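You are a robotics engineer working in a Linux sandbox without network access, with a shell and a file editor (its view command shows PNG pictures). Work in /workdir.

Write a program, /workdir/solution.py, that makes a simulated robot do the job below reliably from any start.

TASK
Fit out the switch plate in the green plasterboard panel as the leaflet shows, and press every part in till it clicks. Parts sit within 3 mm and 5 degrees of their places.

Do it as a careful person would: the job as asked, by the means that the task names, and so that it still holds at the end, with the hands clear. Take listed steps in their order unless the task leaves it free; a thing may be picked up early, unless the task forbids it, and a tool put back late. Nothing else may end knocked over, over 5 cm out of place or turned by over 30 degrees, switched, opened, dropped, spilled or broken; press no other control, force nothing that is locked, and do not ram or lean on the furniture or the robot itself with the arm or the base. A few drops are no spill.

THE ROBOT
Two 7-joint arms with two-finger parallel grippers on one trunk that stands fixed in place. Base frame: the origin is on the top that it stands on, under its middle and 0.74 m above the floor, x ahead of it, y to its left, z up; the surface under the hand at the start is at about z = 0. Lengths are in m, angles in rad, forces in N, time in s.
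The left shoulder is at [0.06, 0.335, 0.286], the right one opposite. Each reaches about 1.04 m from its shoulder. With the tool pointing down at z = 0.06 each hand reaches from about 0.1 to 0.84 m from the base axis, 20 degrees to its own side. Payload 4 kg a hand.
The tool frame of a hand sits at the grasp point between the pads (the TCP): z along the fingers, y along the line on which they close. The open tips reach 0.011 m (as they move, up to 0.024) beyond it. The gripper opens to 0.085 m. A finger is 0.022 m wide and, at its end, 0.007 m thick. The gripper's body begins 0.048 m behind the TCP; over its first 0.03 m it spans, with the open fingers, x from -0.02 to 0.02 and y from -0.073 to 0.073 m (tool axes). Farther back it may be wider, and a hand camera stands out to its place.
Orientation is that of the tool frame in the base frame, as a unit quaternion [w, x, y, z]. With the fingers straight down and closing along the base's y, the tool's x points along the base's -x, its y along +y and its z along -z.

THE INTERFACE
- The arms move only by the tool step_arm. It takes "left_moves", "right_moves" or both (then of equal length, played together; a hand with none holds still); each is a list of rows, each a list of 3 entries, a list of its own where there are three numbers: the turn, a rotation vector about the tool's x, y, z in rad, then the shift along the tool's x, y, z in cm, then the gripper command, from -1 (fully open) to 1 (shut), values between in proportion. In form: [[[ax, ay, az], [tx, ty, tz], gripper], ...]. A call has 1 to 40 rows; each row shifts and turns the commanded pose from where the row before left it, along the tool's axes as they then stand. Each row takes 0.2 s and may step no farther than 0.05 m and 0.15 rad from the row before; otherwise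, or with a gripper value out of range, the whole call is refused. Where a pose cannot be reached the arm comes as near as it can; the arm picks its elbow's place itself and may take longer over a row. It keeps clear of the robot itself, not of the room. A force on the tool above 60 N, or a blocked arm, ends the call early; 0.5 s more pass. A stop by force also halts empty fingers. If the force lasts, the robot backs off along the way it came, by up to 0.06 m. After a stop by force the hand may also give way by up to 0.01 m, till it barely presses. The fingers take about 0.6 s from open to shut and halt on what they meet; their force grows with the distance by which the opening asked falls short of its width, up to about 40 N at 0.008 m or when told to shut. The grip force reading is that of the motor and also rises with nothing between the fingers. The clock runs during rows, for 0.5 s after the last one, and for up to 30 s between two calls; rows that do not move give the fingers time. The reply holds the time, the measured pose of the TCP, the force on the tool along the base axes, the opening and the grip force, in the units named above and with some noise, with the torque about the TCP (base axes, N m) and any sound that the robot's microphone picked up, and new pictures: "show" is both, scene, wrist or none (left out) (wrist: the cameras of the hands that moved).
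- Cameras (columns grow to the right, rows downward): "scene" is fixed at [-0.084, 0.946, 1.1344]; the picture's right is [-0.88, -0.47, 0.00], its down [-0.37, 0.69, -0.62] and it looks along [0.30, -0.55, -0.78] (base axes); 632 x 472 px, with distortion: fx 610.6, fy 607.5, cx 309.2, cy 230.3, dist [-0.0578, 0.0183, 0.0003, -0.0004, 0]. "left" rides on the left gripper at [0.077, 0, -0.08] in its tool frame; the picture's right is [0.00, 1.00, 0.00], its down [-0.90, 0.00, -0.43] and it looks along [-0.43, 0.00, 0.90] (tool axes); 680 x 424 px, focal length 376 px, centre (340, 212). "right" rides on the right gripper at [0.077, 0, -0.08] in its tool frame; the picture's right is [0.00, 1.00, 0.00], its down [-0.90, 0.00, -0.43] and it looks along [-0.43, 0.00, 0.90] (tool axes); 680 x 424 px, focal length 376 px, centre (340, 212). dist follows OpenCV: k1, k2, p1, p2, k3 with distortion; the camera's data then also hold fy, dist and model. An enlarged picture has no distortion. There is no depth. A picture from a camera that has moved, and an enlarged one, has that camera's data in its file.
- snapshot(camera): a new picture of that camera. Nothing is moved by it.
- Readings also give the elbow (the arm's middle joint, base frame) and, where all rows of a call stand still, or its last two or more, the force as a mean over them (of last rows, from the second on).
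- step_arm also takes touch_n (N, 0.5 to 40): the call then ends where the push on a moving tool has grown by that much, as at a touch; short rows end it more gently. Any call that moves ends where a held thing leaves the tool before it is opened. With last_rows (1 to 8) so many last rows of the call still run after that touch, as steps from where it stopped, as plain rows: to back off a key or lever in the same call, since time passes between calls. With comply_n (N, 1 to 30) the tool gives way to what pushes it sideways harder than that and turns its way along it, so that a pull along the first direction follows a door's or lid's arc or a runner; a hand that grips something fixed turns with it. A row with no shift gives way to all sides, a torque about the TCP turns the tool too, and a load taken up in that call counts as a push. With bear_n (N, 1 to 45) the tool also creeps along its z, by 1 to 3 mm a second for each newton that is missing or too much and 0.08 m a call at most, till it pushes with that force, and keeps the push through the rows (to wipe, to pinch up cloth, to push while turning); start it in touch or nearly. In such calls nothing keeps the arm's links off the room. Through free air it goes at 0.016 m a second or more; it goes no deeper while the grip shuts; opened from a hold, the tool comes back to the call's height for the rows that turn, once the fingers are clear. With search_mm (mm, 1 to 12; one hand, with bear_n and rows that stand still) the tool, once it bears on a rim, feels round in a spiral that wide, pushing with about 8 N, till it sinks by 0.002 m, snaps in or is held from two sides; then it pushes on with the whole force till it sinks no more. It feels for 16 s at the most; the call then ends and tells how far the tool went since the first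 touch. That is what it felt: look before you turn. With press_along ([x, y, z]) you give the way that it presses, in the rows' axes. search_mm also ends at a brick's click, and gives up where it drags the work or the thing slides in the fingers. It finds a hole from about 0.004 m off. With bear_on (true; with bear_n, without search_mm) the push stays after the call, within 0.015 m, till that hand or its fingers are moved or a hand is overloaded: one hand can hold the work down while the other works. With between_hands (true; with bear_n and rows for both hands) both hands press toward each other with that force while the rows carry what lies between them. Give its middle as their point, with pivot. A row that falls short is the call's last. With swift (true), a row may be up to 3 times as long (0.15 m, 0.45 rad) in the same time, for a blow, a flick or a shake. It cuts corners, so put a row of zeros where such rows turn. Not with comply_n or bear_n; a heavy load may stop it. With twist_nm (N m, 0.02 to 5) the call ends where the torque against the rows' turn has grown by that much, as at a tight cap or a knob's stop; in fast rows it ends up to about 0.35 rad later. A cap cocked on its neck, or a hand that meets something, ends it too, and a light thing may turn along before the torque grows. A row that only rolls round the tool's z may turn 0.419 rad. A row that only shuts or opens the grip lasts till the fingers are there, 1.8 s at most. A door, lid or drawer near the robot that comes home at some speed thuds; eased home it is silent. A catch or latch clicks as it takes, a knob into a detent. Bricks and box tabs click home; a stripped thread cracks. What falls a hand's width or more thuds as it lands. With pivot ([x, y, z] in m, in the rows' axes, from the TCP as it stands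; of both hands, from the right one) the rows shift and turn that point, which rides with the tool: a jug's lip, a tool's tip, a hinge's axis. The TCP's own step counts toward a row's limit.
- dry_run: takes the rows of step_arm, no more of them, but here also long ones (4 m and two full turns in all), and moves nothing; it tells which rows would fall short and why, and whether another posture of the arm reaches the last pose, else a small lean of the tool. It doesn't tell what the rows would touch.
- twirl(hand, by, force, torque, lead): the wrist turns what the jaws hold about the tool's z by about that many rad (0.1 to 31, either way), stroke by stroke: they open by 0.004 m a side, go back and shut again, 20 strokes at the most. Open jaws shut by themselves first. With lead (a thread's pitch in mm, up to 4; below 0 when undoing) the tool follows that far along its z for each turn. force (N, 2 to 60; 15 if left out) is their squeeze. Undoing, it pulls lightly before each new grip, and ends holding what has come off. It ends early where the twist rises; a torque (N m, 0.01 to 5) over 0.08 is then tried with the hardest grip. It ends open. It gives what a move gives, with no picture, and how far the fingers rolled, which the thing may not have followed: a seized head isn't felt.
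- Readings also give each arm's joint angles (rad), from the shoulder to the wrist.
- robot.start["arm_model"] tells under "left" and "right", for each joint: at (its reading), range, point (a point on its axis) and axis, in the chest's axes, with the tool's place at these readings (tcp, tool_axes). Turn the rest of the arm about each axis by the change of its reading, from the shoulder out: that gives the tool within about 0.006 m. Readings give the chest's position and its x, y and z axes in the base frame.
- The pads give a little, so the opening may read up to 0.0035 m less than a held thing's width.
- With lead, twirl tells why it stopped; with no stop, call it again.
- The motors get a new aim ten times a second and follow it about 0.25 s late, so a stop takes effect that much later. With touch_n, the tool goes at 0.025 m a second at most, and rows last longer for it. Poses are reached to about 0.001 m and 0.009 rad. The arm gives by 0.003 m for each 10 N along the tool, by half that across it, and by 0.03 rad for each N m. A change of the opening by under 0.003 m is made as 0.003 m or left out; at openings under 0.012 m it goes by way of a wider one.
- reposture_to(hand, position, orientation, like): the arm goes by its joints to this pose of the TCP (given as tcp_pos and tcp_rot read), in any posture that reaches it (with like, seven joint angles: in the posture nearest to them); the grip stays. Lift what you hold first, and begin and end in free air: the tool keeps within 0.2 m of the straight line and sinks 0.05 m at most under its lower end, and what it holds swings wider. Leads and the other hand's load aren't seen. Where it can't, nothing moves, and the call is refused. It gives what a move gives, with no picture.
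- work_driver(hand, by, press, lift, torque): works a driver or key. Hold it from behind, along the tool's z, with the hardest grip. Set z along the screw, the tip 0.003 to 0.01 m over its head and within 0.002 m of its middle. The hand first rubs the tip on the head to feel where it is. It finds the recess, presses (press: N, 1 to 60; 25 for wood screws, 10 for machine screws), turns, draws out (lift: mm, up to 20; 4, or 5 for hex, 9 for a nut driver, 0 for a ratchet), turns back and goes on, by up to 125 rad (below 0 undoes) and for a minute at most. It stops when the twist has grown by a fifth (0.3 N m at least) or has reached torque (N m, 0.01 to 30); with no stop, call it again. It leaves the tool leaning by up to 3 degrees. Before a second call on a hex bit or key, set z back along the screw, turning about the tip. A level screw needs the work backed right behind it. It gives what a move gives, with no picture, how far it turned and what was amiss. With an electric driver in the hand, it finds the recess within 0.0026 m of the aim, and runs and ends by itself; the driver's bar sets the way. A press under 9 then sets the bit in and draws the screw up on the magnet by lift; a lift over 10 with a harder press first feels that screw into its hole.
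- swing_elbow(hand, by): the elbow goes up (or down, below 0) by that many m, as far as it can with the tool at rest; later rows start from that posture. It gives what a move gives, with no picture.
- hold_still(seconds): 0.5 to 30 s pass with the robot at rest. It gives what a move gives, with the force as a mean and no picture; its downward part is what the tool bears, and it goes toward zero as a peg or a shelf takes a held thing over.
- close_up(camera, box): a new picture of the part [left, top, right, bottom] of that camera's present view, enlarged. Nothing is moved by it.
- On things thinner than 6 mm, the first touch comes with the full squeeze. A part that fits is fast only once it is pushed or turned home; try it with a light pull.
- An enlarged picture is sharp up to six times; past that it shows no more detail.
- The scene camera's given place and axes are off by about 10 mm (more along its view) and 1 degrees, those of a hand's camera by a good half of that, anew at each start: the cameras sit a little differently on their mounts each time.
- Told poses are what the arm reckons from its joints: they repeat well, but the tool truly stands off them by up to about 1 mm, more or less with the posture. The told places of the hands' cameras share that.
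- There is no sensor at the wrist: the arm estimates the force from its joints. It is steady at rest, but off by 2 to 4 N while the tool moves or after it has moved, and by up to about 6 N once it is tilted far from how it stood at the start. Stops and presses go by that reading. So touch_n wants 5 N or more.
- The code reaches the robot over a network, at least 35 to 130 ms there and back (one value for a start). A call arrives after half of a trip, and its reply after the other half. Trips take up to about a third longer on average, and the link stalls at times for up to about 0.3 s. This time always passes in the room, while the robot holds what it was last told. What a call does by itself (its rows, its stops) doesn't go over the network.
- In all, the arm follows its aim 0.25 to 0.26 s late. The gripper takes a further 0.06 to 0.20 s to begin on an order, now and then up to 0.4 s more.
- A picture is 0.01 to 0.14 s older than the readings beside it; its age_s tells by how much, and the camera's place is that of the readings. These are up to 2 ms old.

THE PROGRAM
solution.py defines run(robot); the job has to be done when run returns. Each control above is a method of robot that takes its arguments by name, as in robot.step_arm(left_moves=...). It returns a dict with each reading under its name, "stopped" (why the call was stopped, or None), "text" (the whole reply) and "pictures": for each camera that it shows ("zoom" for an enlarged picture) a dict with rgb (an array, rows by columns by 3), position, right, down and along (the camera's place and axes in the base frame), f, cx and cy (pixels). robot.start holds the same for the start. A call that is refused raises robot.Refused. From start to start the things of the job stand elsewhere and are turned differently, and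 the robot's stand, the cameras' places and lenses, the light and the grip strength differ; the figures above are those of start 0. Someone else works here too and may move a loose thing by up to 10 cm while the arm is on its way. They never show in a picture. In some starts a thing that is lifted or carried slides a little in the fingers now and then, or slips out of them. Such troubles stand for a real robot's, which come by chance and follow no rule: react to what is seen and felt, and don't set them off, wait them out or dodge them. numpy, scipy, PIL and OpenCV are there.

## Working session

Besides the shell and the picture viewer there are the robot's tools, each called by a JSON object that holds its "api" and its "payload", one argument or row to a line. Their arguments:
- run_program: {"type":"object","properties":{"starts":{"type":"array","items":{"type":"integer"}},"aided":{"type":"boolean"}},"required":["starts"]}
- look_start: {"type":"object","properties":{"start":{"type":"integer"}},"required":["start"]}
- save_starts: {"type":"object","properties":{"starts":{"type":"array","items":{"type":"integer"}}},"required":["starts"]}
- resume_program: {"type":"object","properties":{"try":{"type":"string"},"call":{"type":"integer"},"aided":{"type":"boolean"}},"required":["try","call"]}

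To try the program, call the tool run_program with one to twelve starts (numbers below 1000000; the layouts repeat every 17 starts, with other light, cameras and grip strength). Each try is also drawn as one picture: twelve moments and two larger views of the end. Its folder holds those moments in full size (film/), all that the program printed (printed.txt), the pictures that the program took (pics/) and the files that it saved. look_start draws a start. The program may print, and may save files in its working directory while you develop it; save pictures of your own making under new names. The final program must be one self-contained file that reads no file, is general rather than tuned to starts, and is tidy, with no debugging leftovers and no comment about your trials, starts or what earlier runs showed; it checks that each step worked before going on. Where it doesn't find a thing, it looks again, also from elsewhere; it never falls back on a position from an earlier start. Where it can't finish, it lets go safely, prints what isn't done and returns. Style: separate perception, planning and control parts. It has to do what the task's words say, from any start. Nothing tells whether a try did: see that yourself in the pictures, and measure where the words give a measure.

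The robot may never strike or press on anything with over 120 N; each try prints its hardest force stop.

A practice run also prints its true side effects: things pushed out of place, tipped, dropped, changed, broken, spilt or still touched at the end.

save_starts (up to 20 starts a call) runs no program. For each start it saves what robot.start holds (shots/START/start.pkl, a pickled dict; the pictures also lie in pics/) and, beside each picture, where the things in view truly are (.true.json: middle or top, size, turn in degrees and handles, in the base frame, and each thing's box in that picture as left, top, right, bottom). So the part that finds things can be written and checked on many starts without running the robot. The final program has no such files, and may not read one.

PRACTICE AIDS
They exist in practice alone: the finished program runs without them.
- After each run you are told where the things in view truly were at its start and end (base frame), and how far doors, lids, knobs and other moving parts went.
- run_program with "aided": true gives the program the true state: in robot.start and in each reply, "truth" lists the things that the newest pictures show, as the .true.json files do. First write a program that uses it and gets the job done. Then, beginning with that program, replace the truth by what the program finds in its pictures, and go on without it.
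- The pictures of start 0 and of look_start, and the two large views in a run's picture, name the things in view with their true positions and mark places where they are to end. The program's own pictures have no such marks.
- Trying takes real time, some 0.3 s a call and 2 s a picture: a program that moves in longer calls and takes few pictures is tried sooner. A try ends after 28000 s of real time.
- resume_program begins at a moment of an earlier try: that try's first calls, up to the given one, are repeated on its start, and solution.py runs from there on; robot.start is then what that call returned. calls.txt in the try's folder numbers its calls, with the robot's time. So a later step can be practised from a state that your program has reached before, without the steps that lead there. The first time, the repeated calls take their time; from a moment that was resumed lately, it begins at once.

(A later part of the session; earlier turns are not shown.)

View /workdir/v/a.jpg

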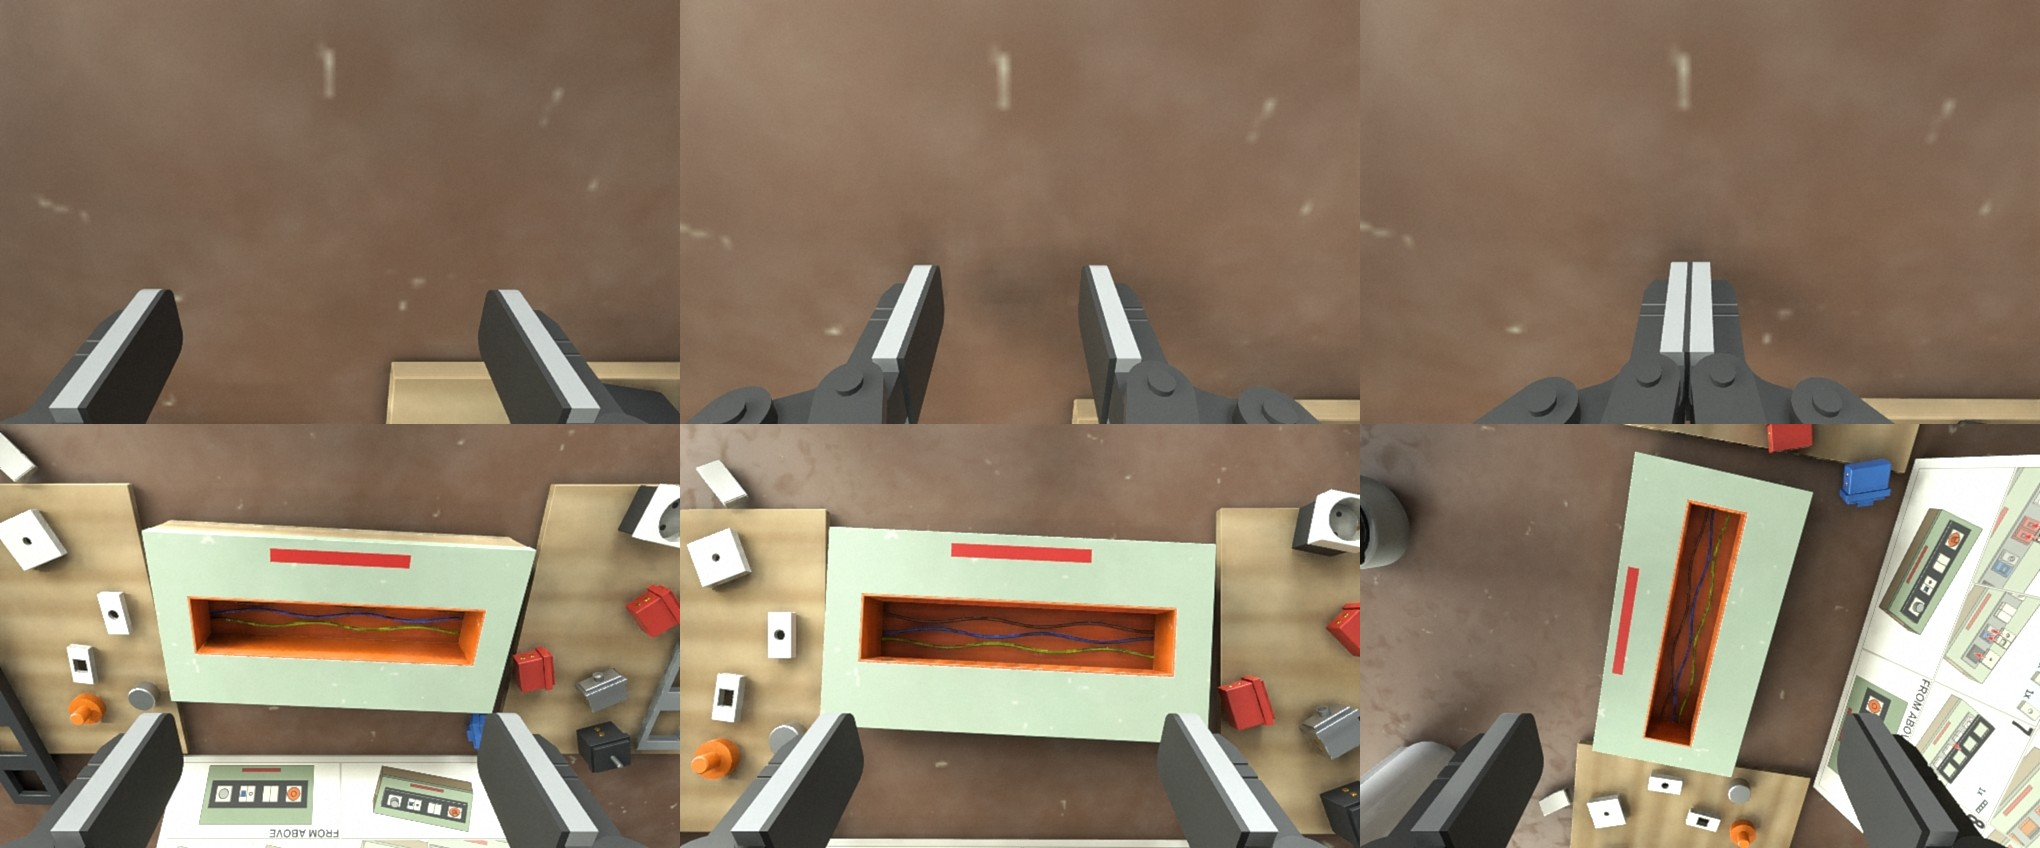

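```bash
cd /workdir; cat > lib1.py <<'EOF'
import numpy as np, cv2, pickle, time
from scipy.spatial.transform import Rotation as Rot
def quat2R(q): return Rot.from_quat([q[1],q[2],q[3],q[0]]).as_matrix()
def expm(v): return Rot.from_rotvec(v).as_matrix()
def logm(R): return Rot.from_matrix(R).as_rotvec()
def Rz(a): return expm([0,0,a])
def Ry(a): return expm([0,a,0])
def Rx(a): return expm([a,0,0])
def wrap(a): return (a+np.pi)%(2*np.pi)-np.pi
FLIP=np.diag([1.,-1,-1])
def tool(h,lean=0.): return Rz(h)@FLIP@Ry(lean)   # lean>0: fingers point toward camera side
def swing_twist(R):
    z=R[:,2]; ax=np.cross([0,0,-1],z); s=np.linalg.norm(ax)
    sw=ax/s*np.arctan2(s,-z[2]) if s>1e-9 else np.zeros(3)
    Q=expm(-sw)@R
    return sw,np.arctan2(Q[1,0],Q[0,0])
CAM_P=np.array([0.077,0,-0.08]); CAM_A=np.array([-0.43,0,0.9028]);CAM_A/=np.linalg.norm(CAM_A)
def lookat(P,R,dist): return np.array(P)-R@CAM_A*dist-R@CAM_P
def proj(pic,P):
    d=np.atleast_2d(P)-pic['position']; z=d@pic['along']
    return np.stack([pic['cx']+pic['f']*(d@pic['right'])/z,pic['cy']+pic['f']*(d@pic['down'])/z],-1)
def g_of(w): return float(np.clip(1-2*w/0.0852,-1,1))
OPEN=[0,.0088,.0172,.0252,.0344,.0424,.0512,.0592,.0684,.0764,.0852]
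TIP=[.0238,.0243,.0242,.0239,.0232,.0223,.0208,.0191,.0168,.0142,.0108]
def tip(w): return float(np.interp(w,OPEN,TIP))
class Bot:
    def __init__(s,robot):
        s.r=robot; s.last=robot.start; s.g={h:(-1 if robot.start[h+'_opening']>0.08 else 1) for h in ('left','right')}; s.truth=robot.start.get('truth')
    def pose(s,h): return np.array(s.last[h+'_tcp_pos']),quat2R(s.last[h+'_tcp_rot'])
    def az(s,h,p,R):
        w=p-R[:,2]*0.31
        return np.arctan2(w[1]-(0.335 if h=='left' else -0.335),w[0]-0.06)
    def rows(s,h,wps,step=0.04,ang=0.13):
        p,R=s.pose(h); out=[]
        sw,hd=swing_twist(R); j7=s.last[h+'_joint angles'][6]*(-1 if h=='left' else 1)
        psi=j7+wrap(hd-s.az(h,p,R)-j7)
        for (p1,R1) in wps:
            p1=np.array(p1,float); sw1,hd1=swing_twist(R1)
            psi1=wrap(hd1-s.az(h,p1,R1)); dh=psi1-psi+wrap(s.az(h,p1,R1)-s.az(h,p,R))
            if abs(wrap(dh))<0.2: psi1+=wrap(dh)-dh; dh=wrap(dh)
            n=max(1,int(np.ceil(max(np.linalg.norm(p1-p)/step,(abs(dh)+np.linalg.norm(sw1-sw))/ang))))
            d=(p1-p)/n
            for i in range(1,n+1):
                Rn=expm(sw+(sw1-sw)*i/n)@tool(hd+dh*i/n)
                out.append([logm(R.T@Rn).tolist(),(100*R.T@d).tolist(),s.g[h]]); R=Rn
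            p=p1; sw=sw1; hd=hd1; psi=psi1
        return out
    def call(s,h,rows,**kw):
        s.last=s.r.step_arm(**{h+'_moves':rows},**kw)
        for k in s.last:
            if 'sound' in k or 'heard' in k: print('   SOUND',k,s.last[k])
        return s.last
    def go(s,h,*wps,step=0.04,**kw):
        rows=s.rows(h,wps,step)
        if 'touch_n' not in kw: rows.append([[0,0,0],[0,0,0],s.g[h]])
        while rows:
            s.call(h,rows[:40],**kw); rows=rows[40:]
            if s.last['stopped']: print('stopped',s.last['stopped'][:100]); break
        e=np.linalg.norm(s.pose(h)[0]-wps[-1][0])
        if e>0.003 and not s.last['stopped']: print('SHORT',e,s.last[h+'_joint angles'])
        return s.last
    def grip(s,h,g,**kw):
        s.g[h]=g
        return s.call(h,[[[0,0,0],[0,0,0],g]],**kw)
    def shot(s,h,name,P=None,size=None,zoom=None):
        if P is None: r=s.r.snapshot(camera=h); pic=r['pictures'][h]
        else:
            p,R=s.pose(h); d=R.T@(np.array(P)-p)-CAM_P
            z=d@CAM_A; u=340+375.7*d[1]/z; v=212+375.7*(d@np.array([-CAM_A[2],0,CAM_A[0]]))/z
            hh=min(211,max(36,375.7*size/2/z)); hw=hh*680/424
            u=np.clip(u,hw,680-hw); v=np.clip(v,hh,424-hh)
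            r=s.r.close_up(camera=h,box=[int(u-hw),int(v-hh),int(u+hw),int(v+hh)]); pic=r['pictures']['zoom']
        pic=dict(pic); pic['reading']={k:v for k,v in s.last.items() if k not in('pictures','text')}; pic['hand']=h; pic['truth']=r.get('truth')
        cv2.imwrite(name+'.png',pic['rgb'][:,:,::-1]); pickle.dump(pic,open(name+'.pkl','wb'))
        return pic
def truth(l,name): return [t for t in l if t['name']==name]
EOF
cat > solution.py <<'EOF'
import sys,os,time; sys.path.insert(0,'/workdir')
from lib1 import *
def run(robot):
    b=Bot(robot); T=robot.start['truth']
    c=np.array([0.385,-0.054,0.06])
    for h,o,sg in (('left','right',1),('right','left',-1)):
        b.go(o,([0.35,-sg*0.45,0.33],tool(sg*1.0)))
        k=0
        for hd,lean,d in [(-2.6,0.1,0.34),(-2.0,0.3,0.33),(-1.3,0.45,0.36),(-0.6,0.45,0.33),(0,0.45,0.3),(0,0.8,0.33),(0,0.1,0.33),(0.7,0.45,0.33),(1.4,0.0,0.33),(2.0,0.0,0.33)]:
            R=tool(sg*hd,lean); b.go(h,(lookat(c,R,d),R)); b.shot(h,f'{h}_panel_{k}');k+=1
        for g in (-1,-0.5,0,0.5,1):
            b.grip(h,g); b.shot(h,f'{h}_fing_{g}'); p,R=b.pose(h)
            b.shot(h,f'{h}_fingz_{g}',p+R@[0,0,0.005],0.06)
        b.grip(h,-1)
        k=0
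        for dy in (-0.13,0.13):
          for hd in (-1.0,1.0):
            P=c+[0,dy,0]; R=tool(hd,0.2); b.go(h,(lookat(P,R,0.2),R)); b.shot(h,f'{h}_boxend_{k}',P,0.08);k+=1
        for i,t in enumerate(T):
            if t['centre'][1]*sg<0.1: continue
            n=t['name'].replace(' ','_')+str(i); P=np.array(t['centre'])
            for k,(hd,lean) in enumerate([(-2.2,-0.1),(-0.8,0.45),(0.7,0.0),(2.1,-0.1)]):
                az=np.arctan2(P[1]-sg*0.335,P[0]-0.06)
                R=tool(az+hd*(1 if i%2 else -1),lean); d=0.3 if 'frame' in n else 0.24
                p=lookat(P,R,d)
                if p[0]+0.1*R[0,0]>0.66 and abs(p[1])<0.3: R=tool(az+hd*(1 if i%2 else -1),0.45); p=lookat(P,R,0.3)
                b.go(h,(p,R)); b.shot(h,f'{n}_{k}',P,0.3 if 'frame' in n else 0.075)
                if 'frame' in n:
                    for e in (-1,1): b.shot(h,f'{n}_{k}e{e}',P+Rz(np.radians(t['yaw']))@[e*0.1,0,0],0.11)
EOF
```

```text
(no output)
```

{"api": "run_program", "payload": {
  "starts": [3],
  "aided": true
}}

```text
start 3: the program ran to its end; ended at 322 s after 226 calls; force stops 0; side effects: none; picture: runs/006_start3/film.png
truly, at the start (base frame, m): plasterboard panel middle [0.385, -0.054, 0.03], turned -93.0 degrees; support frame middle [0.42, 0.345, 0.015], turned 0.0 degrees; socket module middle [0.284, 0.237, 0.03], turned 168.0 degrees; switch module middle [0.38, 0.272, 0.02], turned -45.0 degrees; rocker middle [0.316, -0.437, 0.014], turned -69.0 degrees; switch module middle [0.45, 0.163, 0.02], turned -72.0 degrees; rocker middle [0.235, -0.347, 0.009], turned 128.0 degrees; aerial module middle [0.473, 0.245, 0.02], turned 30.0 degrees; data module middle [0.541, 0.127, 0.014], turned -72.0 degrees; dimmer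 module middle [0.552, 0.266, 0.034], turned 110.0 degrees; round hole cover middle [0.385, -0.285, 0.014], turned -90.0 degrees; square hole cover middle [0.446, -0.337, 0.014], turned 82.0 degrees; dimmer cover middle [0.31, -0.347, 0.014], turned -159.0 degrees; front frame middle [0.515, -0.466, 0.014], turned -176.0 degrees; dimmer knob middle [0.486, -0.276, 0.017], turned -66.0 degrees; dust stopper middle [0.505, -0.347, 0.023], turned -90.0 degrees
truly, at the end (base frame, m): plasterboard panel middle [0.385, -0.054, 0.03], turned -93.0 degrees; support frame middle [0.42, 0.345, 0.015], turned 0.0 degrees; socket module middle [0.284, 0.237, 0.03], turned 168.0 degrees; switch module middle [0.38, 0.272, 0.02], turned -45.0 degrees; rocker middle [0.316, -0.437, 0.014], turned -69.0 degrees; switch module middle [0.45, 0.163, 0.02], turned -72.0 degrees; rocker middle [0.235, -0.347, 0.009], turned 128.0 degrees; aerial module middle [0.473, 0.245, 0.02], turned 30.0 degrees; data module middle [0.541, 0.127, 0.014], turned -72.0 degrees; dimmer module middle [0.552, 0.266, 0.034], turned 110.0 degrees; round hole cover middle [0.385, -0.285, 0.014], turned -90.0 degrees; square hole cover middle [0.446, -0.337, 0.014], turned 82.0 degrees; dimmer cover middle [0.31, -0.347, 0.014], turned -159.0 degrees; front frame middle [0.515, -0.466, 0.014], turned -176.0 degrees; dimmer knob middle [0.486, -0.276, 0.017], turned -66.0 degrees; dust stopper middle [0.505, -0.347, 0.023], turned -90.0 degrees
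SHORT 0.058787823508633014 [-1.679, -0.204, -1.26, 2.532, -0.326, 0.628, 1.194]
SHORT 0.032353846315601405 [-1.688, -0.22, -1.251, 2.531, -0.349, 0.642, 1.227]
SHORT 0.010822815355077097 [-1.937, -0.182, -1.283, 2.532, -0.391, 0.709, -0.909]
```

```bash
cd /workdir; cat > mont.py <<'EOF'
import sys,cv2,numpy as np,os
def mont(files,out,cols=3,scale=1.0,label=True):
    ims=[]
    for f in files:
        im=cv2.imread(f) if isinstance(f,str) else f
        can=np.zeros((424,680,3),np.uint8)
        if im.shape[0]>424 or im.shape[1]>680:
            s=min(424/im.shape[0],680/im.shape[1]); im=cv2.resize(im,None,fx=s,fy=s,interpolation=cv2.INTER_AREA)
        im=im[:424,:680]; can[:im.shape[0],:im.shape[1]]=im
        if label and isinstance(f,str): cv2.putText(can,os.path.basename(f)[:-4],(5,18),0,0.6,(0,255,255),2)
        ims.append(can)
    while len(ims)%cols: ims.append(ims[0]*0)
    M=np.vstack([np.hstack(ims[i:i+cols]) for i in range(0,len(ims),cols)])
    if scale!=1: M=cv2.resize(M,None,fx=scale,fy=scale,interpolation=cv2.INTER_AREA)
    cv2.imwrite(out,M,[1,88])
if __name__=='__main__':
    mont(sys.argv[4:],sys.argv[1],int(sys.argv[2]),float(sys.argv[3]))
EOF
R=runs/006_start3; python3 mont.py v/a.jpg 3 0.8 $R/support_frame1_0.png $R/support_frame1_0e1.png $R/support_frame1_2e-1.png $R/support_frame1_3e1.png $R/left_boxend_0.png $R/left_boxend_3.png $R/front_frame13_0e1.png $R/front_frame13_2e1.png $R/front_frame13_3e-1.png $R/left_fingz_0.png $R/left_fingz_1.png $R/dimmer_module9_2.png
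```

```text
(no output)
```

View /workdir/v/a.jpg

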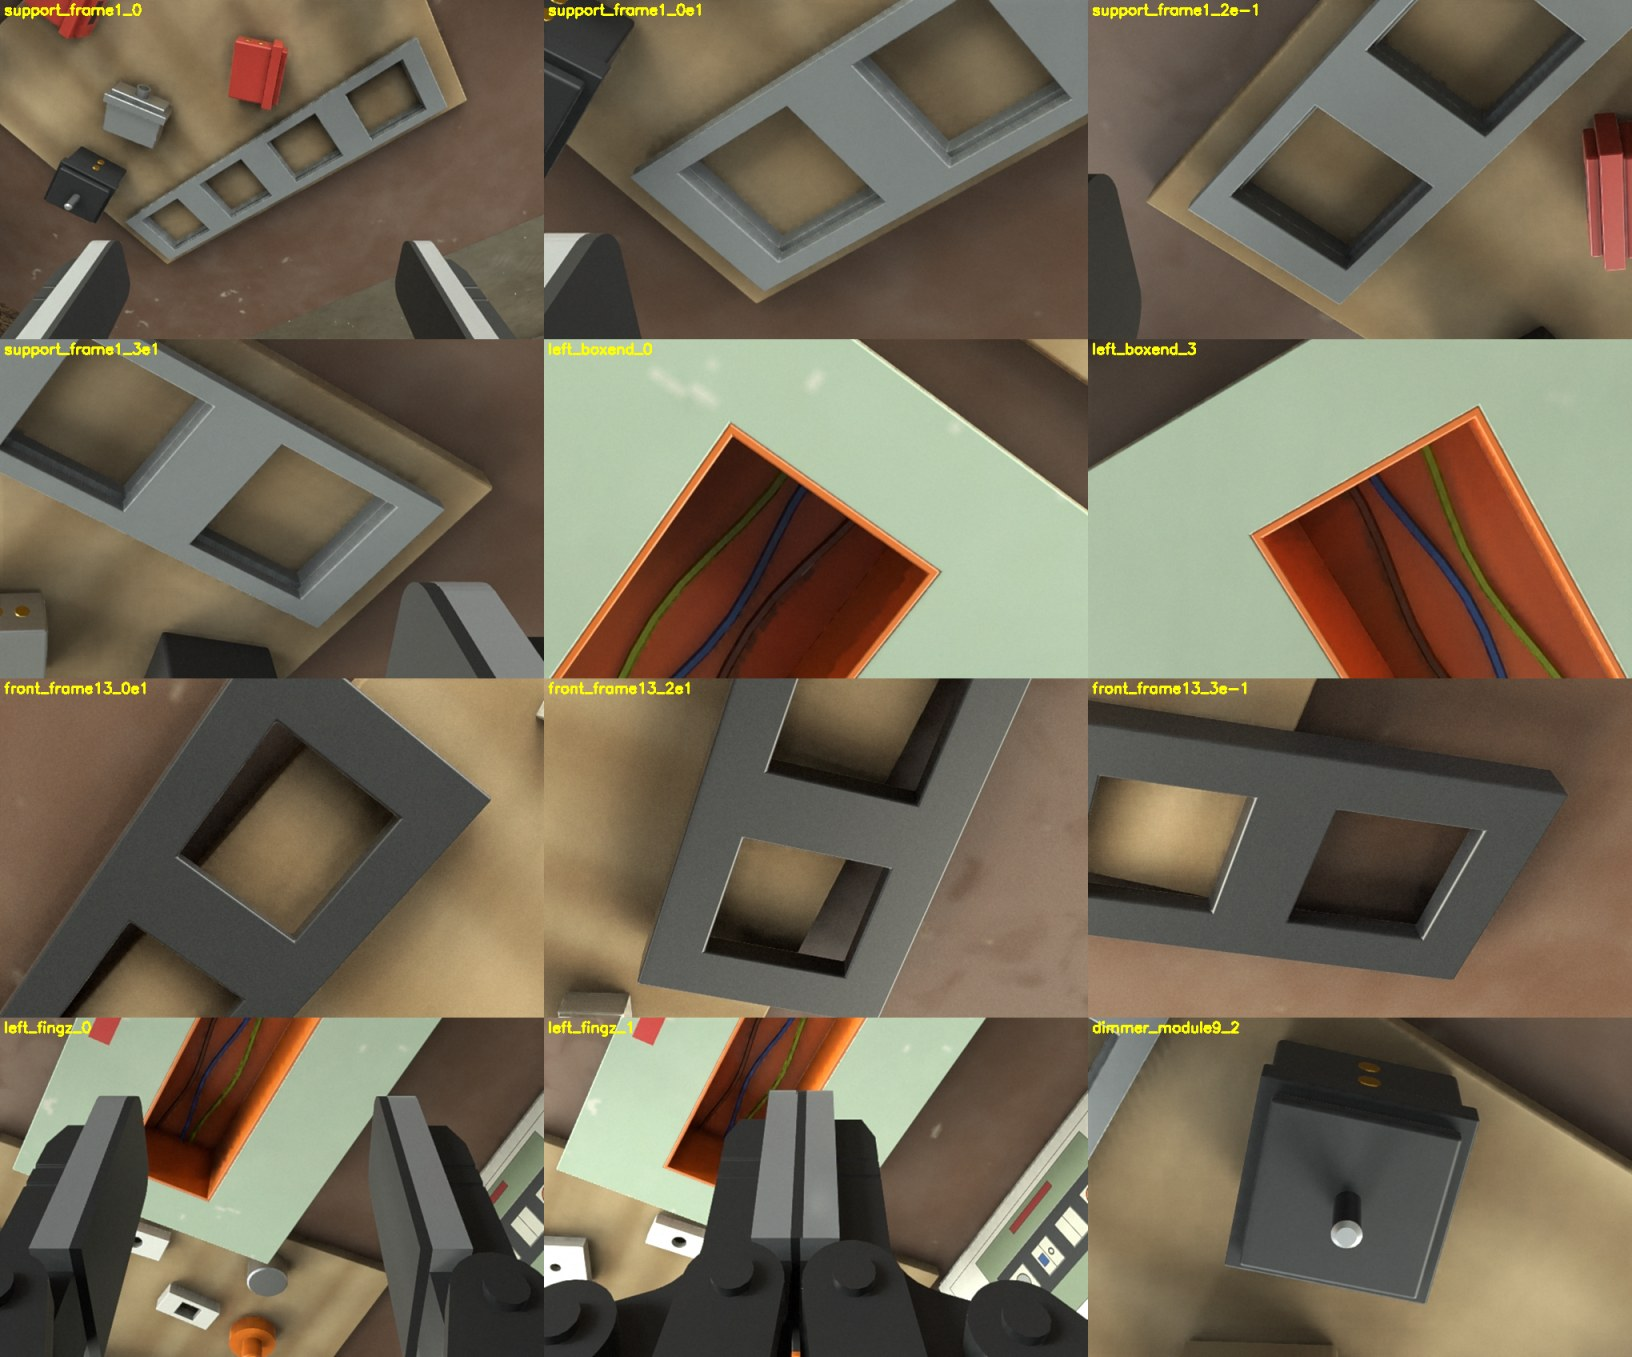

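```bash
cd /workdir; cat > vis.py <<'EOF'
import numpy as np, cv2, pickle, glob
from scipy.spatial.transform import Rotation as Rot
from scipy.optimize import least_squares
MM=1e-3
def expm(v): return Rot.from_rotvec(v).as_matrix()
def logm(R): return Rot.from_matrix(R).as_rotvec()
def pose(R=np.eye(3),p=(0,0,0)):
    T=np.eye(4); T[:3,:3]=R; T[:3,3]=p; return T
def inv(T): return pose(T[:3,:3].T,-T[:3,:3].T@T[:3,3])
def xf(T,P): return np.asarray(P)@T[:3,:3].T+T[:3,3]
def unit(v): return v/np.maximum(np.linalg.norm(v,axis=-1,keepdims=True),1e-12)
def nudge(T,d): return T@pose(expm(d[:3]),d[3:6])
def rect(w,l,x=0,y=0): return np.array([[-w,-l],[w,-l],[w,l],[-w,l]])/2+[x,y]
def disc(d,x=0,y=0,n=40):
    a=np.arange(n)*2*np.pi/n; return np.c_[np.cos(a),np.sin(a)]*d/2*(1+1.6/n**2*2)+[x,y]
class Shape:
    def __init__(s,spacing=1.5):
        s.spacing=spacing; s.solids=[]; s.rows=[]
    def edge(s,a,b,n1,n2,r,limb=False,trim=0.8,tag=0):
        L=np.linalg.norm(b-a); trim=min(trim,L/2); n=max(1,int((L-2*trim)/s.spacing)); t=(b-a)/L
        for k in range(n):
            p=a+t*(trim+(L-2*trim)*(k+.5)/n)
            s.rows.append(np.r_[p*MM,t,n1,n2,r*MM,limb,tag])
    def solid(s,outline,z0,z1):
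        d=unit(np.roll(outline,-1,0)-outline); n=np.c_[d[:,1],-d[:,0],0*d[:,0]]
        N=np.vstack([n,[0,0,1],[0,0,-1]]); off=np.r_[(n[:,:2]*outline).sum(1),z1,-z0]
        V=np.vstack([np.c_[outline,np.full(len(outline),z)] for z in (z0,z1)])
        s.solids.append((N,off*MM,V*MM)); return s
    def rim(s,outline,z,up=1,side=1,r=0.,tag=0):
        nz=np.array([0,0,up*1.])
        for a,b in zip(outline,np.roll(outline,-1,0)):
            d=unit(b-a); n=np.array([d[1],-d[0],0])*side if side else nz
            s.edge(np.r_[a,z],np.r_[b,z],nz,n,r,trim=0.8 if len(outline)<=4 else 0,tag=tag)
        return s
    def prism(s,outline,z0,z1,r=0.4,tag=0):
        s.solid(outline,z0,z1); s.rim(outline,z1,1,1,r,tag); s.rim(outline,z0,-1,1,r,tag)
        n=s.solids[-1][0][:-2]; round_=len(outline)>4
        for k,a in enumerate(outline):
            s.edge(np.r_[a,z0],np.r_[a,z1],n[k-1],n[k],0 if round_ else r,limb=round_,tag=tag)
        return s
    def done(s):
        A=np.array(s.rows); s.P,s.T,s.N1,s.N2=A[:,0:3],A[:,3:6],A[:,6:9],A[:,9:12]; s.r=A[:,12]; s.limb=A[:,13]>0; s.tag=A[:,14]
        return s
def blocked(solids,P,eye):
    D=eye-P; hit=np.zeros(len(P),bool)
    for N,off,_ in solids:
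        num=off-P@N.T; den=D@N.T
        den=np.where(np.abs(den)<1e-12,1e-12,den); t=num/den
        lo=np.maximum(np.where(den<0,t,-np.inf).max(1),0); hi=np.minimum(np.where(den>0,t,np.inf).min(1),1)
        hit|=lo<hi
    return hit
_a=np.array([-0.43,0,0.9028]);_a/=np.linalg.norm(_a)
MOUNT=pose(np.c_[[0,1,0],[-_a[2],0,_a[0]],_a],[0.077,0,-0.08])
class View:
    def __init__(s,pic,delta=np.zeros(6)):
        s.rgb=pic['rgb']; s.img=cv2.GaussianBlur(pic['rgb'].astype(np.float32),(0,0),0.7)
        R=np.c_[pic['right'],pic['down'],pic['along']]; U,_,Vt=np.linalg.svd(R)
        s.told=pose(U@Vt,pic['position']); s.f=pic['f']; s.c=np.array([pic['cx'],pic['cy']])-OFF
        s.tool=s.told@inv(MOUNT); s.set(delta); s.opening=pic['reading'][pic['hand']+'_opening'] if 'reading' in pic else 0.085
    def set(s,delta): s.cam=nudge(s.told,delta)
    def project(s,P):
        Q=xf(inv(s.cam),P); return Q[...,:2]/np.maximum(Q[...,2:],1e-3)*s.f+s.c
    def ray(s,uv):
        return np.r_[(np.array(uv)-s.c)/s.f,1]@s.cam[:3,:3].T
    def at_z(s,uv,z):
        d=s.ray(uv); return s.cam[:3,3]+d*(z-s.cam[2,3])/d[2]
OFF=0.5
OPEN=[0,.0088,.0172,.0252,.0344,.0424,.0512,.0592,.0684,.0764,.0852]
TIP=[.0238,.0243,.0242,.0239,.0232,.0223,.0208,.0191,.0168,.0142,.0108]
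def finger_solids(w,m=1.0):
    t=np.interp(w,OPEN,TIP)/MM; w=w/MM; s=Shape()
    for sg in (-1,1):
        s.solid(rect(22+2*m,7.5+2*m,0,sg*(w/2+3.75)),t-39,t+m)
        s.solid(rect(24+2*m,16+2*m,0,sg*(w/2+8)),t-60,t-9)
        s.solid(rect(32,60,0,sg*(w/2+30)),t-70,t-32)
    return s.solids
def edge_points(shape,T,view,others=(),fingers=True):
    """visible edge points in the shape frame, their silhouette flag"""
    eye=xf(inv(T),view.cam[:3,3]); d=unit(eye-shape.P)
    f1=(shape.N1*d).sum(1); f2=(shape.N2*d).sum(1)
    sil=(f1>0)!=(f2>0)
    ok=((f1>0.0)|(f2>0.0))&(sil|~shape.limb)
    mid=unit(shape.N1+shape.N2)
    out=unit(np.cross(shape.T,d)); out*=np.sign((out*mid).sum(1,keepdims=True)+1e-9)
    P=shape.P+shape.r[:,None]*(np.where(sil[:,None],out,mid)-shape.N1-shape.N2)
    i=np.flatnonzero(ok)
    uv=view.project(xf(T,P[i])); h,w=view.img.shape[:2]
    i=i[(uv>3).all(1)&(uv[:,0]<w-4)&(uv[:,1]<h-4)]
    i=i[~blocked(shape.solids,shape.P[i]+0.2*MM*mid[i],eye)]
    W=xf(T,P[i]+0.3*MM*mid[i]); keep=np.ones(len(i),bool)
    occ=list(others)+([(finger_solids(view.opening),view.tool)] if fingers else [])
    for solids,To in occ:
        keep&=~blocked(solids,xf(inv(To),W),xf(inv(To),view.cam[:3,3]))
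    i=i[keep]
    return i,P[i],sil[i]
def profiles(view,uv,n,reach,step=1.0):
    s=np.arange(-reach,reach+1)*step; t=np.c_[-n[:,1],n[:,0]]
    acc=0
    for k in (-2,0,2):
        m=(uv[:,None]+s[None,:,None]*n[:,None]+k*step*t[:,None]).astype(np.float32)
        acc=acc+cv2.remap(view.img,m[...,0],m[...,1],cv2.INTER_LINEAR,borderMode=cv2.BORDER_REPLICATE)
    return acc/3
def match(shape,T,view,sigma,others=(),fingers=True):
    i,P,sil=edge_points(shape,T,view,others,fingers)
    if len(i)==0: return None
    W=xf(T,P); uv=view.project(W); t=unit(view.project(W+1e-4*shape.T[i]@T[:3,:3].T)-uv); n=np.c_[-t[:,1],t[:,0]]
    depth=xf(inv(view.cam),W)[:,2]; sg=np.maximum(sigma*view.f/depth,1.0)
    reach=int(np.ceil(3*np.median(sg)))+2
    prof=profiles(view,uv,n,reach)
    g=np.linalg.norm(prof[:,2:]-prof[:,:-2],axis=2)/2
    a,b,c=g[:,:-2],g[:,1:-1],g[:,2:]
    peak=(b>a)&(b>=c); pos=np.arange(-reach+2,reach-1)+0.5*(a-c)/np.minimum(a-2*b+c,-1e-6)*peak
    st=b**2/(b**2+6.0**2)
    sc=peak*st*np.exp(-0.5*(pos/sg[:,None])**2)
    k=sc.argmax(1); r=np.arange(len(i))
    return dict(i=i,P=P,sil=sil,uv=uv,n=n,off=pos[r,k],w=sc[r,k],st=st[r,k],sg=sg,scale=depth/view.f)
def draw(shape,T,view,im=None,col=(0,255,0),others=(),fingers=True):
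    im=view.rgb[:,:,::-1].copy() if im is None else im
    i,P,sil=edge_points(shape,T,view,others,fingers)
    for u in view.project(xf(T,P)): cv2.circle(im,(int(round(u[0]*16)),int(round(u[1]*16))),14,col,-1,cv2.LINE_AA,4)
    return im
def load(f,delta=np.zeros(6)): return View(pickle.load(open(f,'rb')),delta)
def joint_fit(make,dims,T,views,sigmas,free_delta=False,delta=np.zeros(6),per_view=0.0,verbose=True,fingers=True):
    """offline: dims (dict), pose, optional hand-eye, optional per-view shift"""
    keys=list(dims); x=np.r_[np.zeros(6),delta,[dims[k]*MM for k in keys],np.zeros(3*len(views))]
    nk=len(keys); T0=T
    def unpack(x):
        for j,v in enumerate(views):
            v.set(x[6:12]); v.cam[:3,3]+=x[12+nk+3*j:15+nk+3*j]
        return nudge(T0,x[:6])
    for sg in sigmas:
        D=dict(zip(keys,x[12:12+nk]/MM)); sh=make(**D); T=unpack(x)
        dP=[]
        for k in keys:
            s2=make(**{**D,k:D[k]+1e-4})
            dP.append((s2.P-sh.P)/1e-7 if s2.P.shape==sh.P.shape else (sh.P-make(**{**D,k:D[k]-1e-4}).P)/1e-7)
        ms=[match(sh,T,v,sg,fingers=fingers) for v in views]; x0=x.copy()
        def res(x):
            T=unpack(x); out=[]
            for v,m in zip(views,ms):
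                if m is None: continue
                P=m['P']+sum(d[m['i']]*(x[12+j]-x0[12+j]) for j,d in enumerate(dP))
                e=((v.project(xf(T,P))-m['uv'])*m['n']).sum(1)-m['off']
                out.append(e*np.sqrt(m['w'])/m['sg'])
            out.append((x[6:12]-delta)*(1 if free_delta else 1e6)); out.append((x[12:12+nk]-x0[12:12+nk])*300)
            out.append(x[12+nk:]/(per_view or 1e-7))
            return np.concatenate(out)
        r=res(x); J=np.stack([(res(x+1e-6*e)-r)/1e-6 for e in np.eye(len(x))],1)
        x=x-np.linalg.solve(J.T@J+1e-3*np.eye(len(x)),J.T@r)
    T=unpack(x); D=dict(zip(keys,x[12:12+nk]/MM))
    if verbose:
        print({k:round(float(v),2) for k,v in D.items()},'p',np.round(T[:3,3]/MM,2),'rv',np.round(np.degrees(logm(T[:3,:3])),2),'w',np.round([m['w'].mean() for m in ms if m],2))
        if free_delta: print('delta',np.round(np.degrees(x[6:9]),3),np.round(x[9:12]/MM,2))
        if per_view: print('shifts',np.round(x[12+nk:].reshape(-1,3)/MM,2).tolist())
    return D,T,x[6:12]
EOF
cat > m1.py <<'EOF'
from vis import *
from mont import mont
def panel(bw=263,bl=55,sw=120,sl=12,sy=-70,W=330,L=170):
    s=Shape(6); s.rim(rect(W,L),0,1,1,0.3); s.rim(rect(bw,bl),0,1,0); s.rim(rect(sw,sl,0,sy),0,1,0); return s.done()
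if __name__=='__main__':
  out={}
  for h in ('left','right'):
    vs=[load(f'runs/006_start3/{h}_panel_{k}.pkl') for k in range(10)]
    T=pose(expm([0,0,np.radians(-93)]),[0.385,-0.054,0.06])
    D,T,d=joint_fit(panel,dict(bw=263,bl=55,sw=120,sl=12,sy=-70),T,vs,[6e-3]*4+[4e-3]*3+[2e-3]*3+[1e-3]*4,True)
    D,T,d=joint_fit(panel,D,T,vs,[1e-3]*4,True,d,per_view=0.0002)
    out[h]=d
    mont([draw(panel(**D),T,v) for v in vs[:6]],f'v/{h}.jpg',3)
  pickle.dump(out,open('delta3.pkl','wb'))
EOF
python3 m1.py
```

```text
{'bw': 266.28, 'bl': 56.4, 'sw': 119.19, 'sl': 11.38, 'sy': -70.23} p [386.15 -53.01  60.78] rv [ -0.26   0.5  -92.84] w [0.9  0.92 0.95 0.92 0.91 0.94 0.89 0.93 0.87 0.91]
delta [-0.26   0.002  0.133] [2.59 0.64 9.38]
{'bw': 266.26, 'bl': 56.43, 'sw': 119.16, 'sl': 11.38, 'sy': -70.23} p [386.14 -52.99  60.67] rv [ -0.28   0.51 -92.91] w [0.88 0.92 0.95 0.94 0.93 0.94 0.89 0.94 0.89 0.92]
delta [-0.266 -0.02   0.2  ] [2.72 0.63 9.51]
shifts [[-0.17, 0.13, -0.07], [0.03, 0.07, -0.1], [0.05, -0.04, 0.0], [0.18, -0.17, -0.01], [-0.18, 0.15, -0.07], [-0.13, -0.05, -0.02], [0.12, 0.02, 0.2], [0.17, 0.04, -0.09], [-0.16, 0.05, 0.25], [0.09, -0.19, -0.1]]
{'bw': 266.34, 'bl': 56.47, 'sw': 119.25, 'sl': 11.43, 'sy': -70.26} p [385.37 -54.83  61.63] rv [ -0.48   0.18 -91.64] w [0.89 0.91 0.93 0.89 0.92 0.9  0.86 0.91 0.93 0.9 ]
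delta [ 0.198  0.26  -1.001] [ 2.27 -3.33 10.48]
{'bw': 266.41, 'bl': 56.5, 'sw': 119.23, 'sl': 11.43, 'sy': -70.27} p [385.4  -54.85  61.34] rv [ -0.49   0.25 -92.05] w [0.92 0.92 0.94 0.94 0.92 0.93 0.89 0.94 0.93 0.91]
delta [ 0.115  0.129 -0.597] [ 3.09 -3.88 10.8 ]
shifts [[-0.29, -0.03, -0.0], [0.06, -0.07, 0.04], [0.15, 0.18, 0.09], [0.22, 0.28, 0.12], [-0.16, 0.08, 0.1], [-0.25, -0.29, -0.3], [-0.16, -0.02, 0.28], [-0.0, -0.35, -0.13], [0.2, 0.04, -0.0], [0.23, 0.17, -0.18]]
```

View /workdir/v/left.jpg

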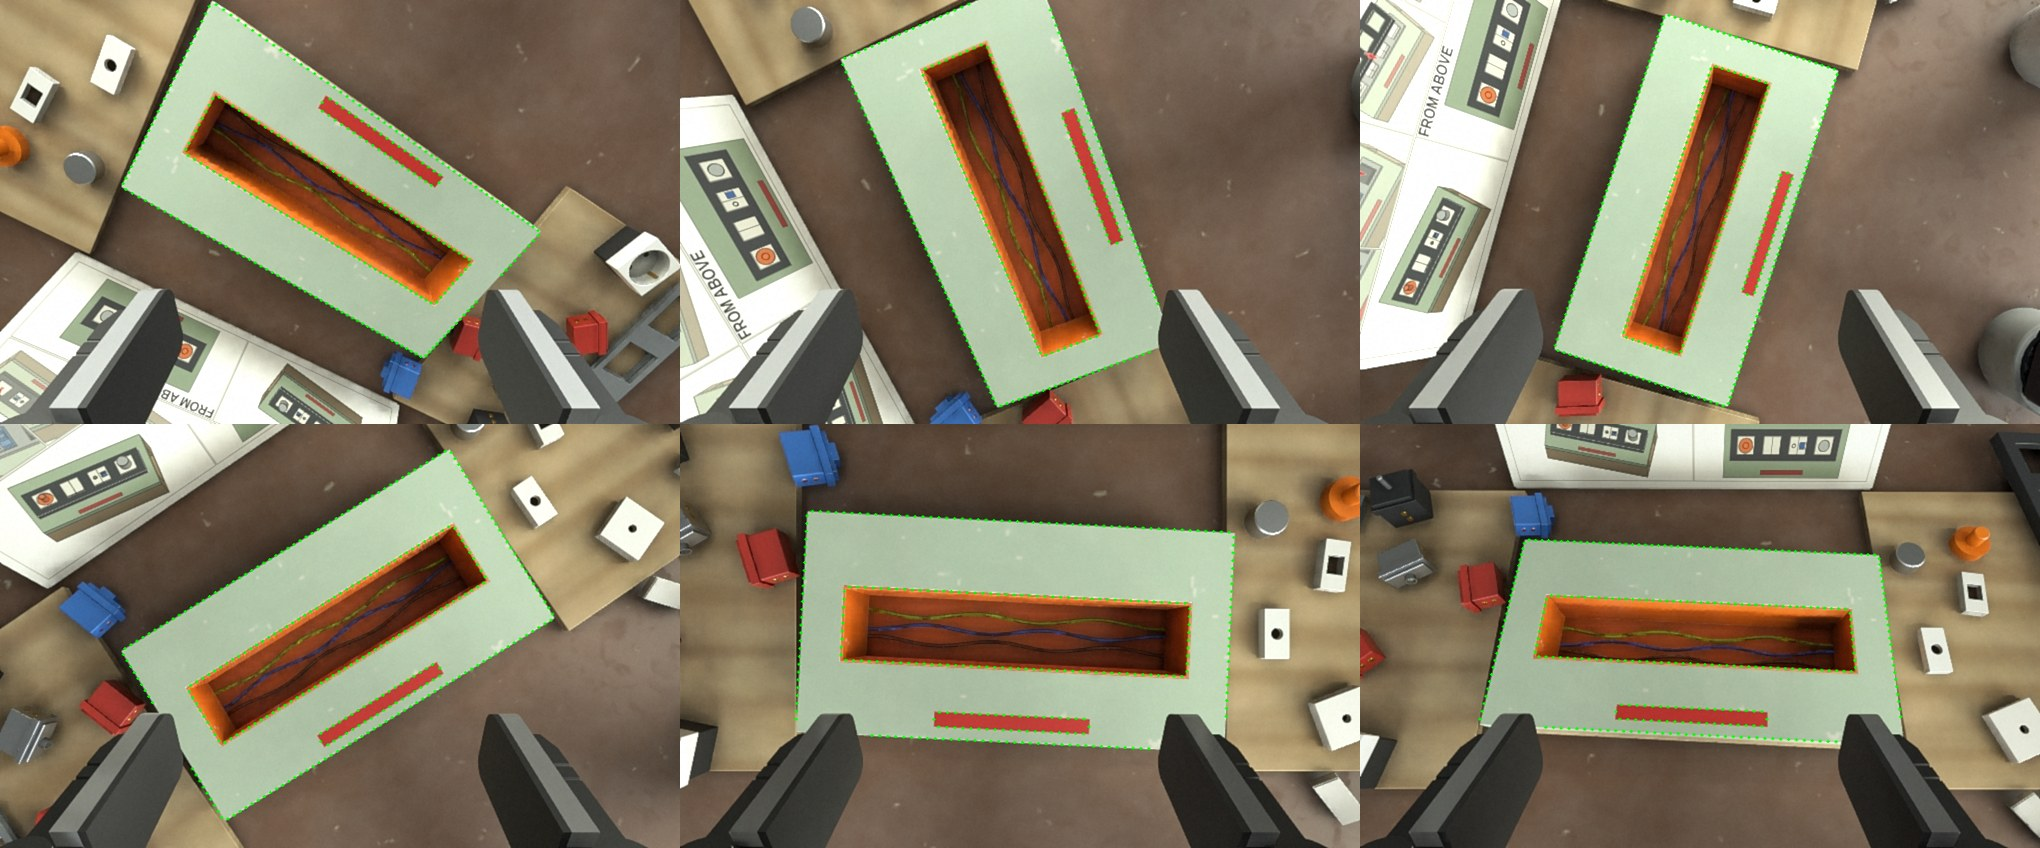

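```bash
cd /workdir; cat > m2.py <<'EOF'
import vis
from vis import *
from m1 import panel
for gam in (1,2.2):
  for off in (0.5,):
    vis.OFF=off
    for h in ('left','right'):
        vs=[load(f'runs/006_start3/{h}_panel_{k}.pkl') for k in range(10)]+[load(f'runs/006_start3/{h}_boxend_{k}.pkl') for k in range(4)]
        for v in vs: v.img=cv2.GaussianBlur((v.rgb/255.).astype(np.float32)**gam*255,(0,0),0.7)
        T=pose(expm([0,0,np.radians(-93)]),[0.385,-0.054,0.06])
        d=pickle.load(open('delta3.pkl','rb'))[h]
        print(gam,off,h)
        D,T,d=joint_fit(panel,dict(bw=266,bl=56,sw=120,sl=12,sy=-70),T,vs,[4e-3]*3+[2e-3]*3+[1e-3]*4,True,d)
        print(' tilt',np.degrees(T[:2,2]))
        if gam>1:
          for v in vs[:10]:
            D1,T1,_=joint_fit(panel,{},T,[v],[1e-3]*4,False,d,verbose=False) if 0 else joint_fit(lambda:panel(**D),{},T,[v],[1e-3]*4,False,d,verbose=False)
            print('   ',np.round((T1[:3,3]-[0.385,-0.054,0.06])/MM,2),np.round(np.degrees(T1[:2,2]),2),round(np.degrees(np.arctan2(T1[1,0],T1[0,0])),2))
EOF
python3 m2.py
```

```text
1 0.5 left
{'bw': 266.26, 'bl': 56.42, 'sw': 119.19, 'sl': 11.38, 'sy': -70.23} p [386.14 -53.04  60.78] rv [ -0.24   0.5  -92.93] w [0.9  0.92 0.95 0.92 0.91 0.94 0.89 0.93 0.87 0.91 0.95 0.95 0.83 0.97]
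delta [-0.24   0.008  0.226] [2.55 0.77 9.37]
 tilt [ 0.46032656 -0.17946039]
1 0.5 right
{'bw': 266.27, 'bl': 56.47, 'sw': 119.26, 'sl': 11.43, 'sy': -70.25} p [385.33 -54.85  61.71] rv [ -0.47   0.27 -92.38] w [0.89 0.92 0.92 0.9  0.92 0.88 0.85 0.91 0.92 0.89 0.91 0.77 0.94 0.95]
delta [ 0.141  0.09  -0.276] [ 3.31 -3.63 10.42]
 tilt [0.47454324 0.11566744]
2.2 0.5 left
{'bw': 266.85, 'bl': 58.18, 'sw': 119.84, 'sl': 11.8, 'sy': -69.8} p [385.61 -52.9   60.02] rv [ 8.000e-02 -1.000e-02 -9.266e+01] w [0.81 0.92 0.91 0.94 0.94 0.86 0.89 0.93 0.88 0.91 0.97 0.97 0.92 0.94]
delta [-0.197  0.054 -0.044] [2.27 1.   9.95]
 tilt [-0.05498543 -0.04045904]
    [0.47 1.48 0.73] [0.   0.31] -92.84
    [0.63 1.28 0.12] [0.04 0.07] -92.68
    [ 0.9   1.02 -0.14] [ 0.52 -0.06] -92.68
    [ 0.53  1.34 -0.09] [0.12 0.02] -92.66
    [0.74 1.21 0.1 ] [-0.04  0.16] -92.69
    [ 0.72  0.9  -0.04] [-0.13 -0.15] -92.56
    [ 0.52  1.34 -0.24] [0.13 0.08] -92.59
    [0.58 1.29 0.09] [0.14 0.1 ] -92.66
    [ 0.78  1.87 -0.  ] [-0.03  0.04] -92.6
    [ 0.57  1.04 -0.08] [-0.12 -0.05] -92.62
2.2 0.5 right
{'bw': 267.29, 'bl': 56.67, 'sw': 119.63, 'sl': 11.77, 'sy': -70.32} p [385.35 -54.91  61.74] rv [ -0.55   0.35 -92.32] w [0.9  0.91 0.92 0.89 0.91 0.9  0.85 0.9  0.92 0.89 0.94 0.78 0.92 0.95]
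delta [ 0.18   0.077 -0.345] [ 3.38 -3.38 10.11]
 tilt [0.5739451  0.11820022]
    [ 0.7  -0.63  1.63] [0.58 0.26] -92.37
    [ 0.5  -0.83  1.89] [1.39 0.04] -92.34
    [ 0.29 -1.14  1.49] [1.02 0.08] -92.28
    [ 0.16 -1.11  1.36] [0.93 0.17] -92.28
    [ 0.5  -0.74  1.55] [0.8  0.26] -92.32
    [ 0.29 -0.36  2.33] [0.33 0.18] -92.36
    [ 0.52 -0.88  1.36] [0.22 0.14] -92.28
    [ 0.47 -0.51  2.19] [0.91 0.1 ] -92.33
    [ 0.32 -0.97  1.6 ] [0.87 0.14] -92.25
    [ 0.04 -1.24  2.57] [0.77 0.31] -92.33
```

```bash
cd /workdir; R=runs/006_start3; python3 mont.py v/a.jpg 4 0.7 $R/switch_module3_?.png $R/data_module8_?.png $R/aerial_module7_?.png $R/socket_module2_?.png $R/rocker4_?.png $R/dust_stopper15_?.png
```

```text
(no output)
```

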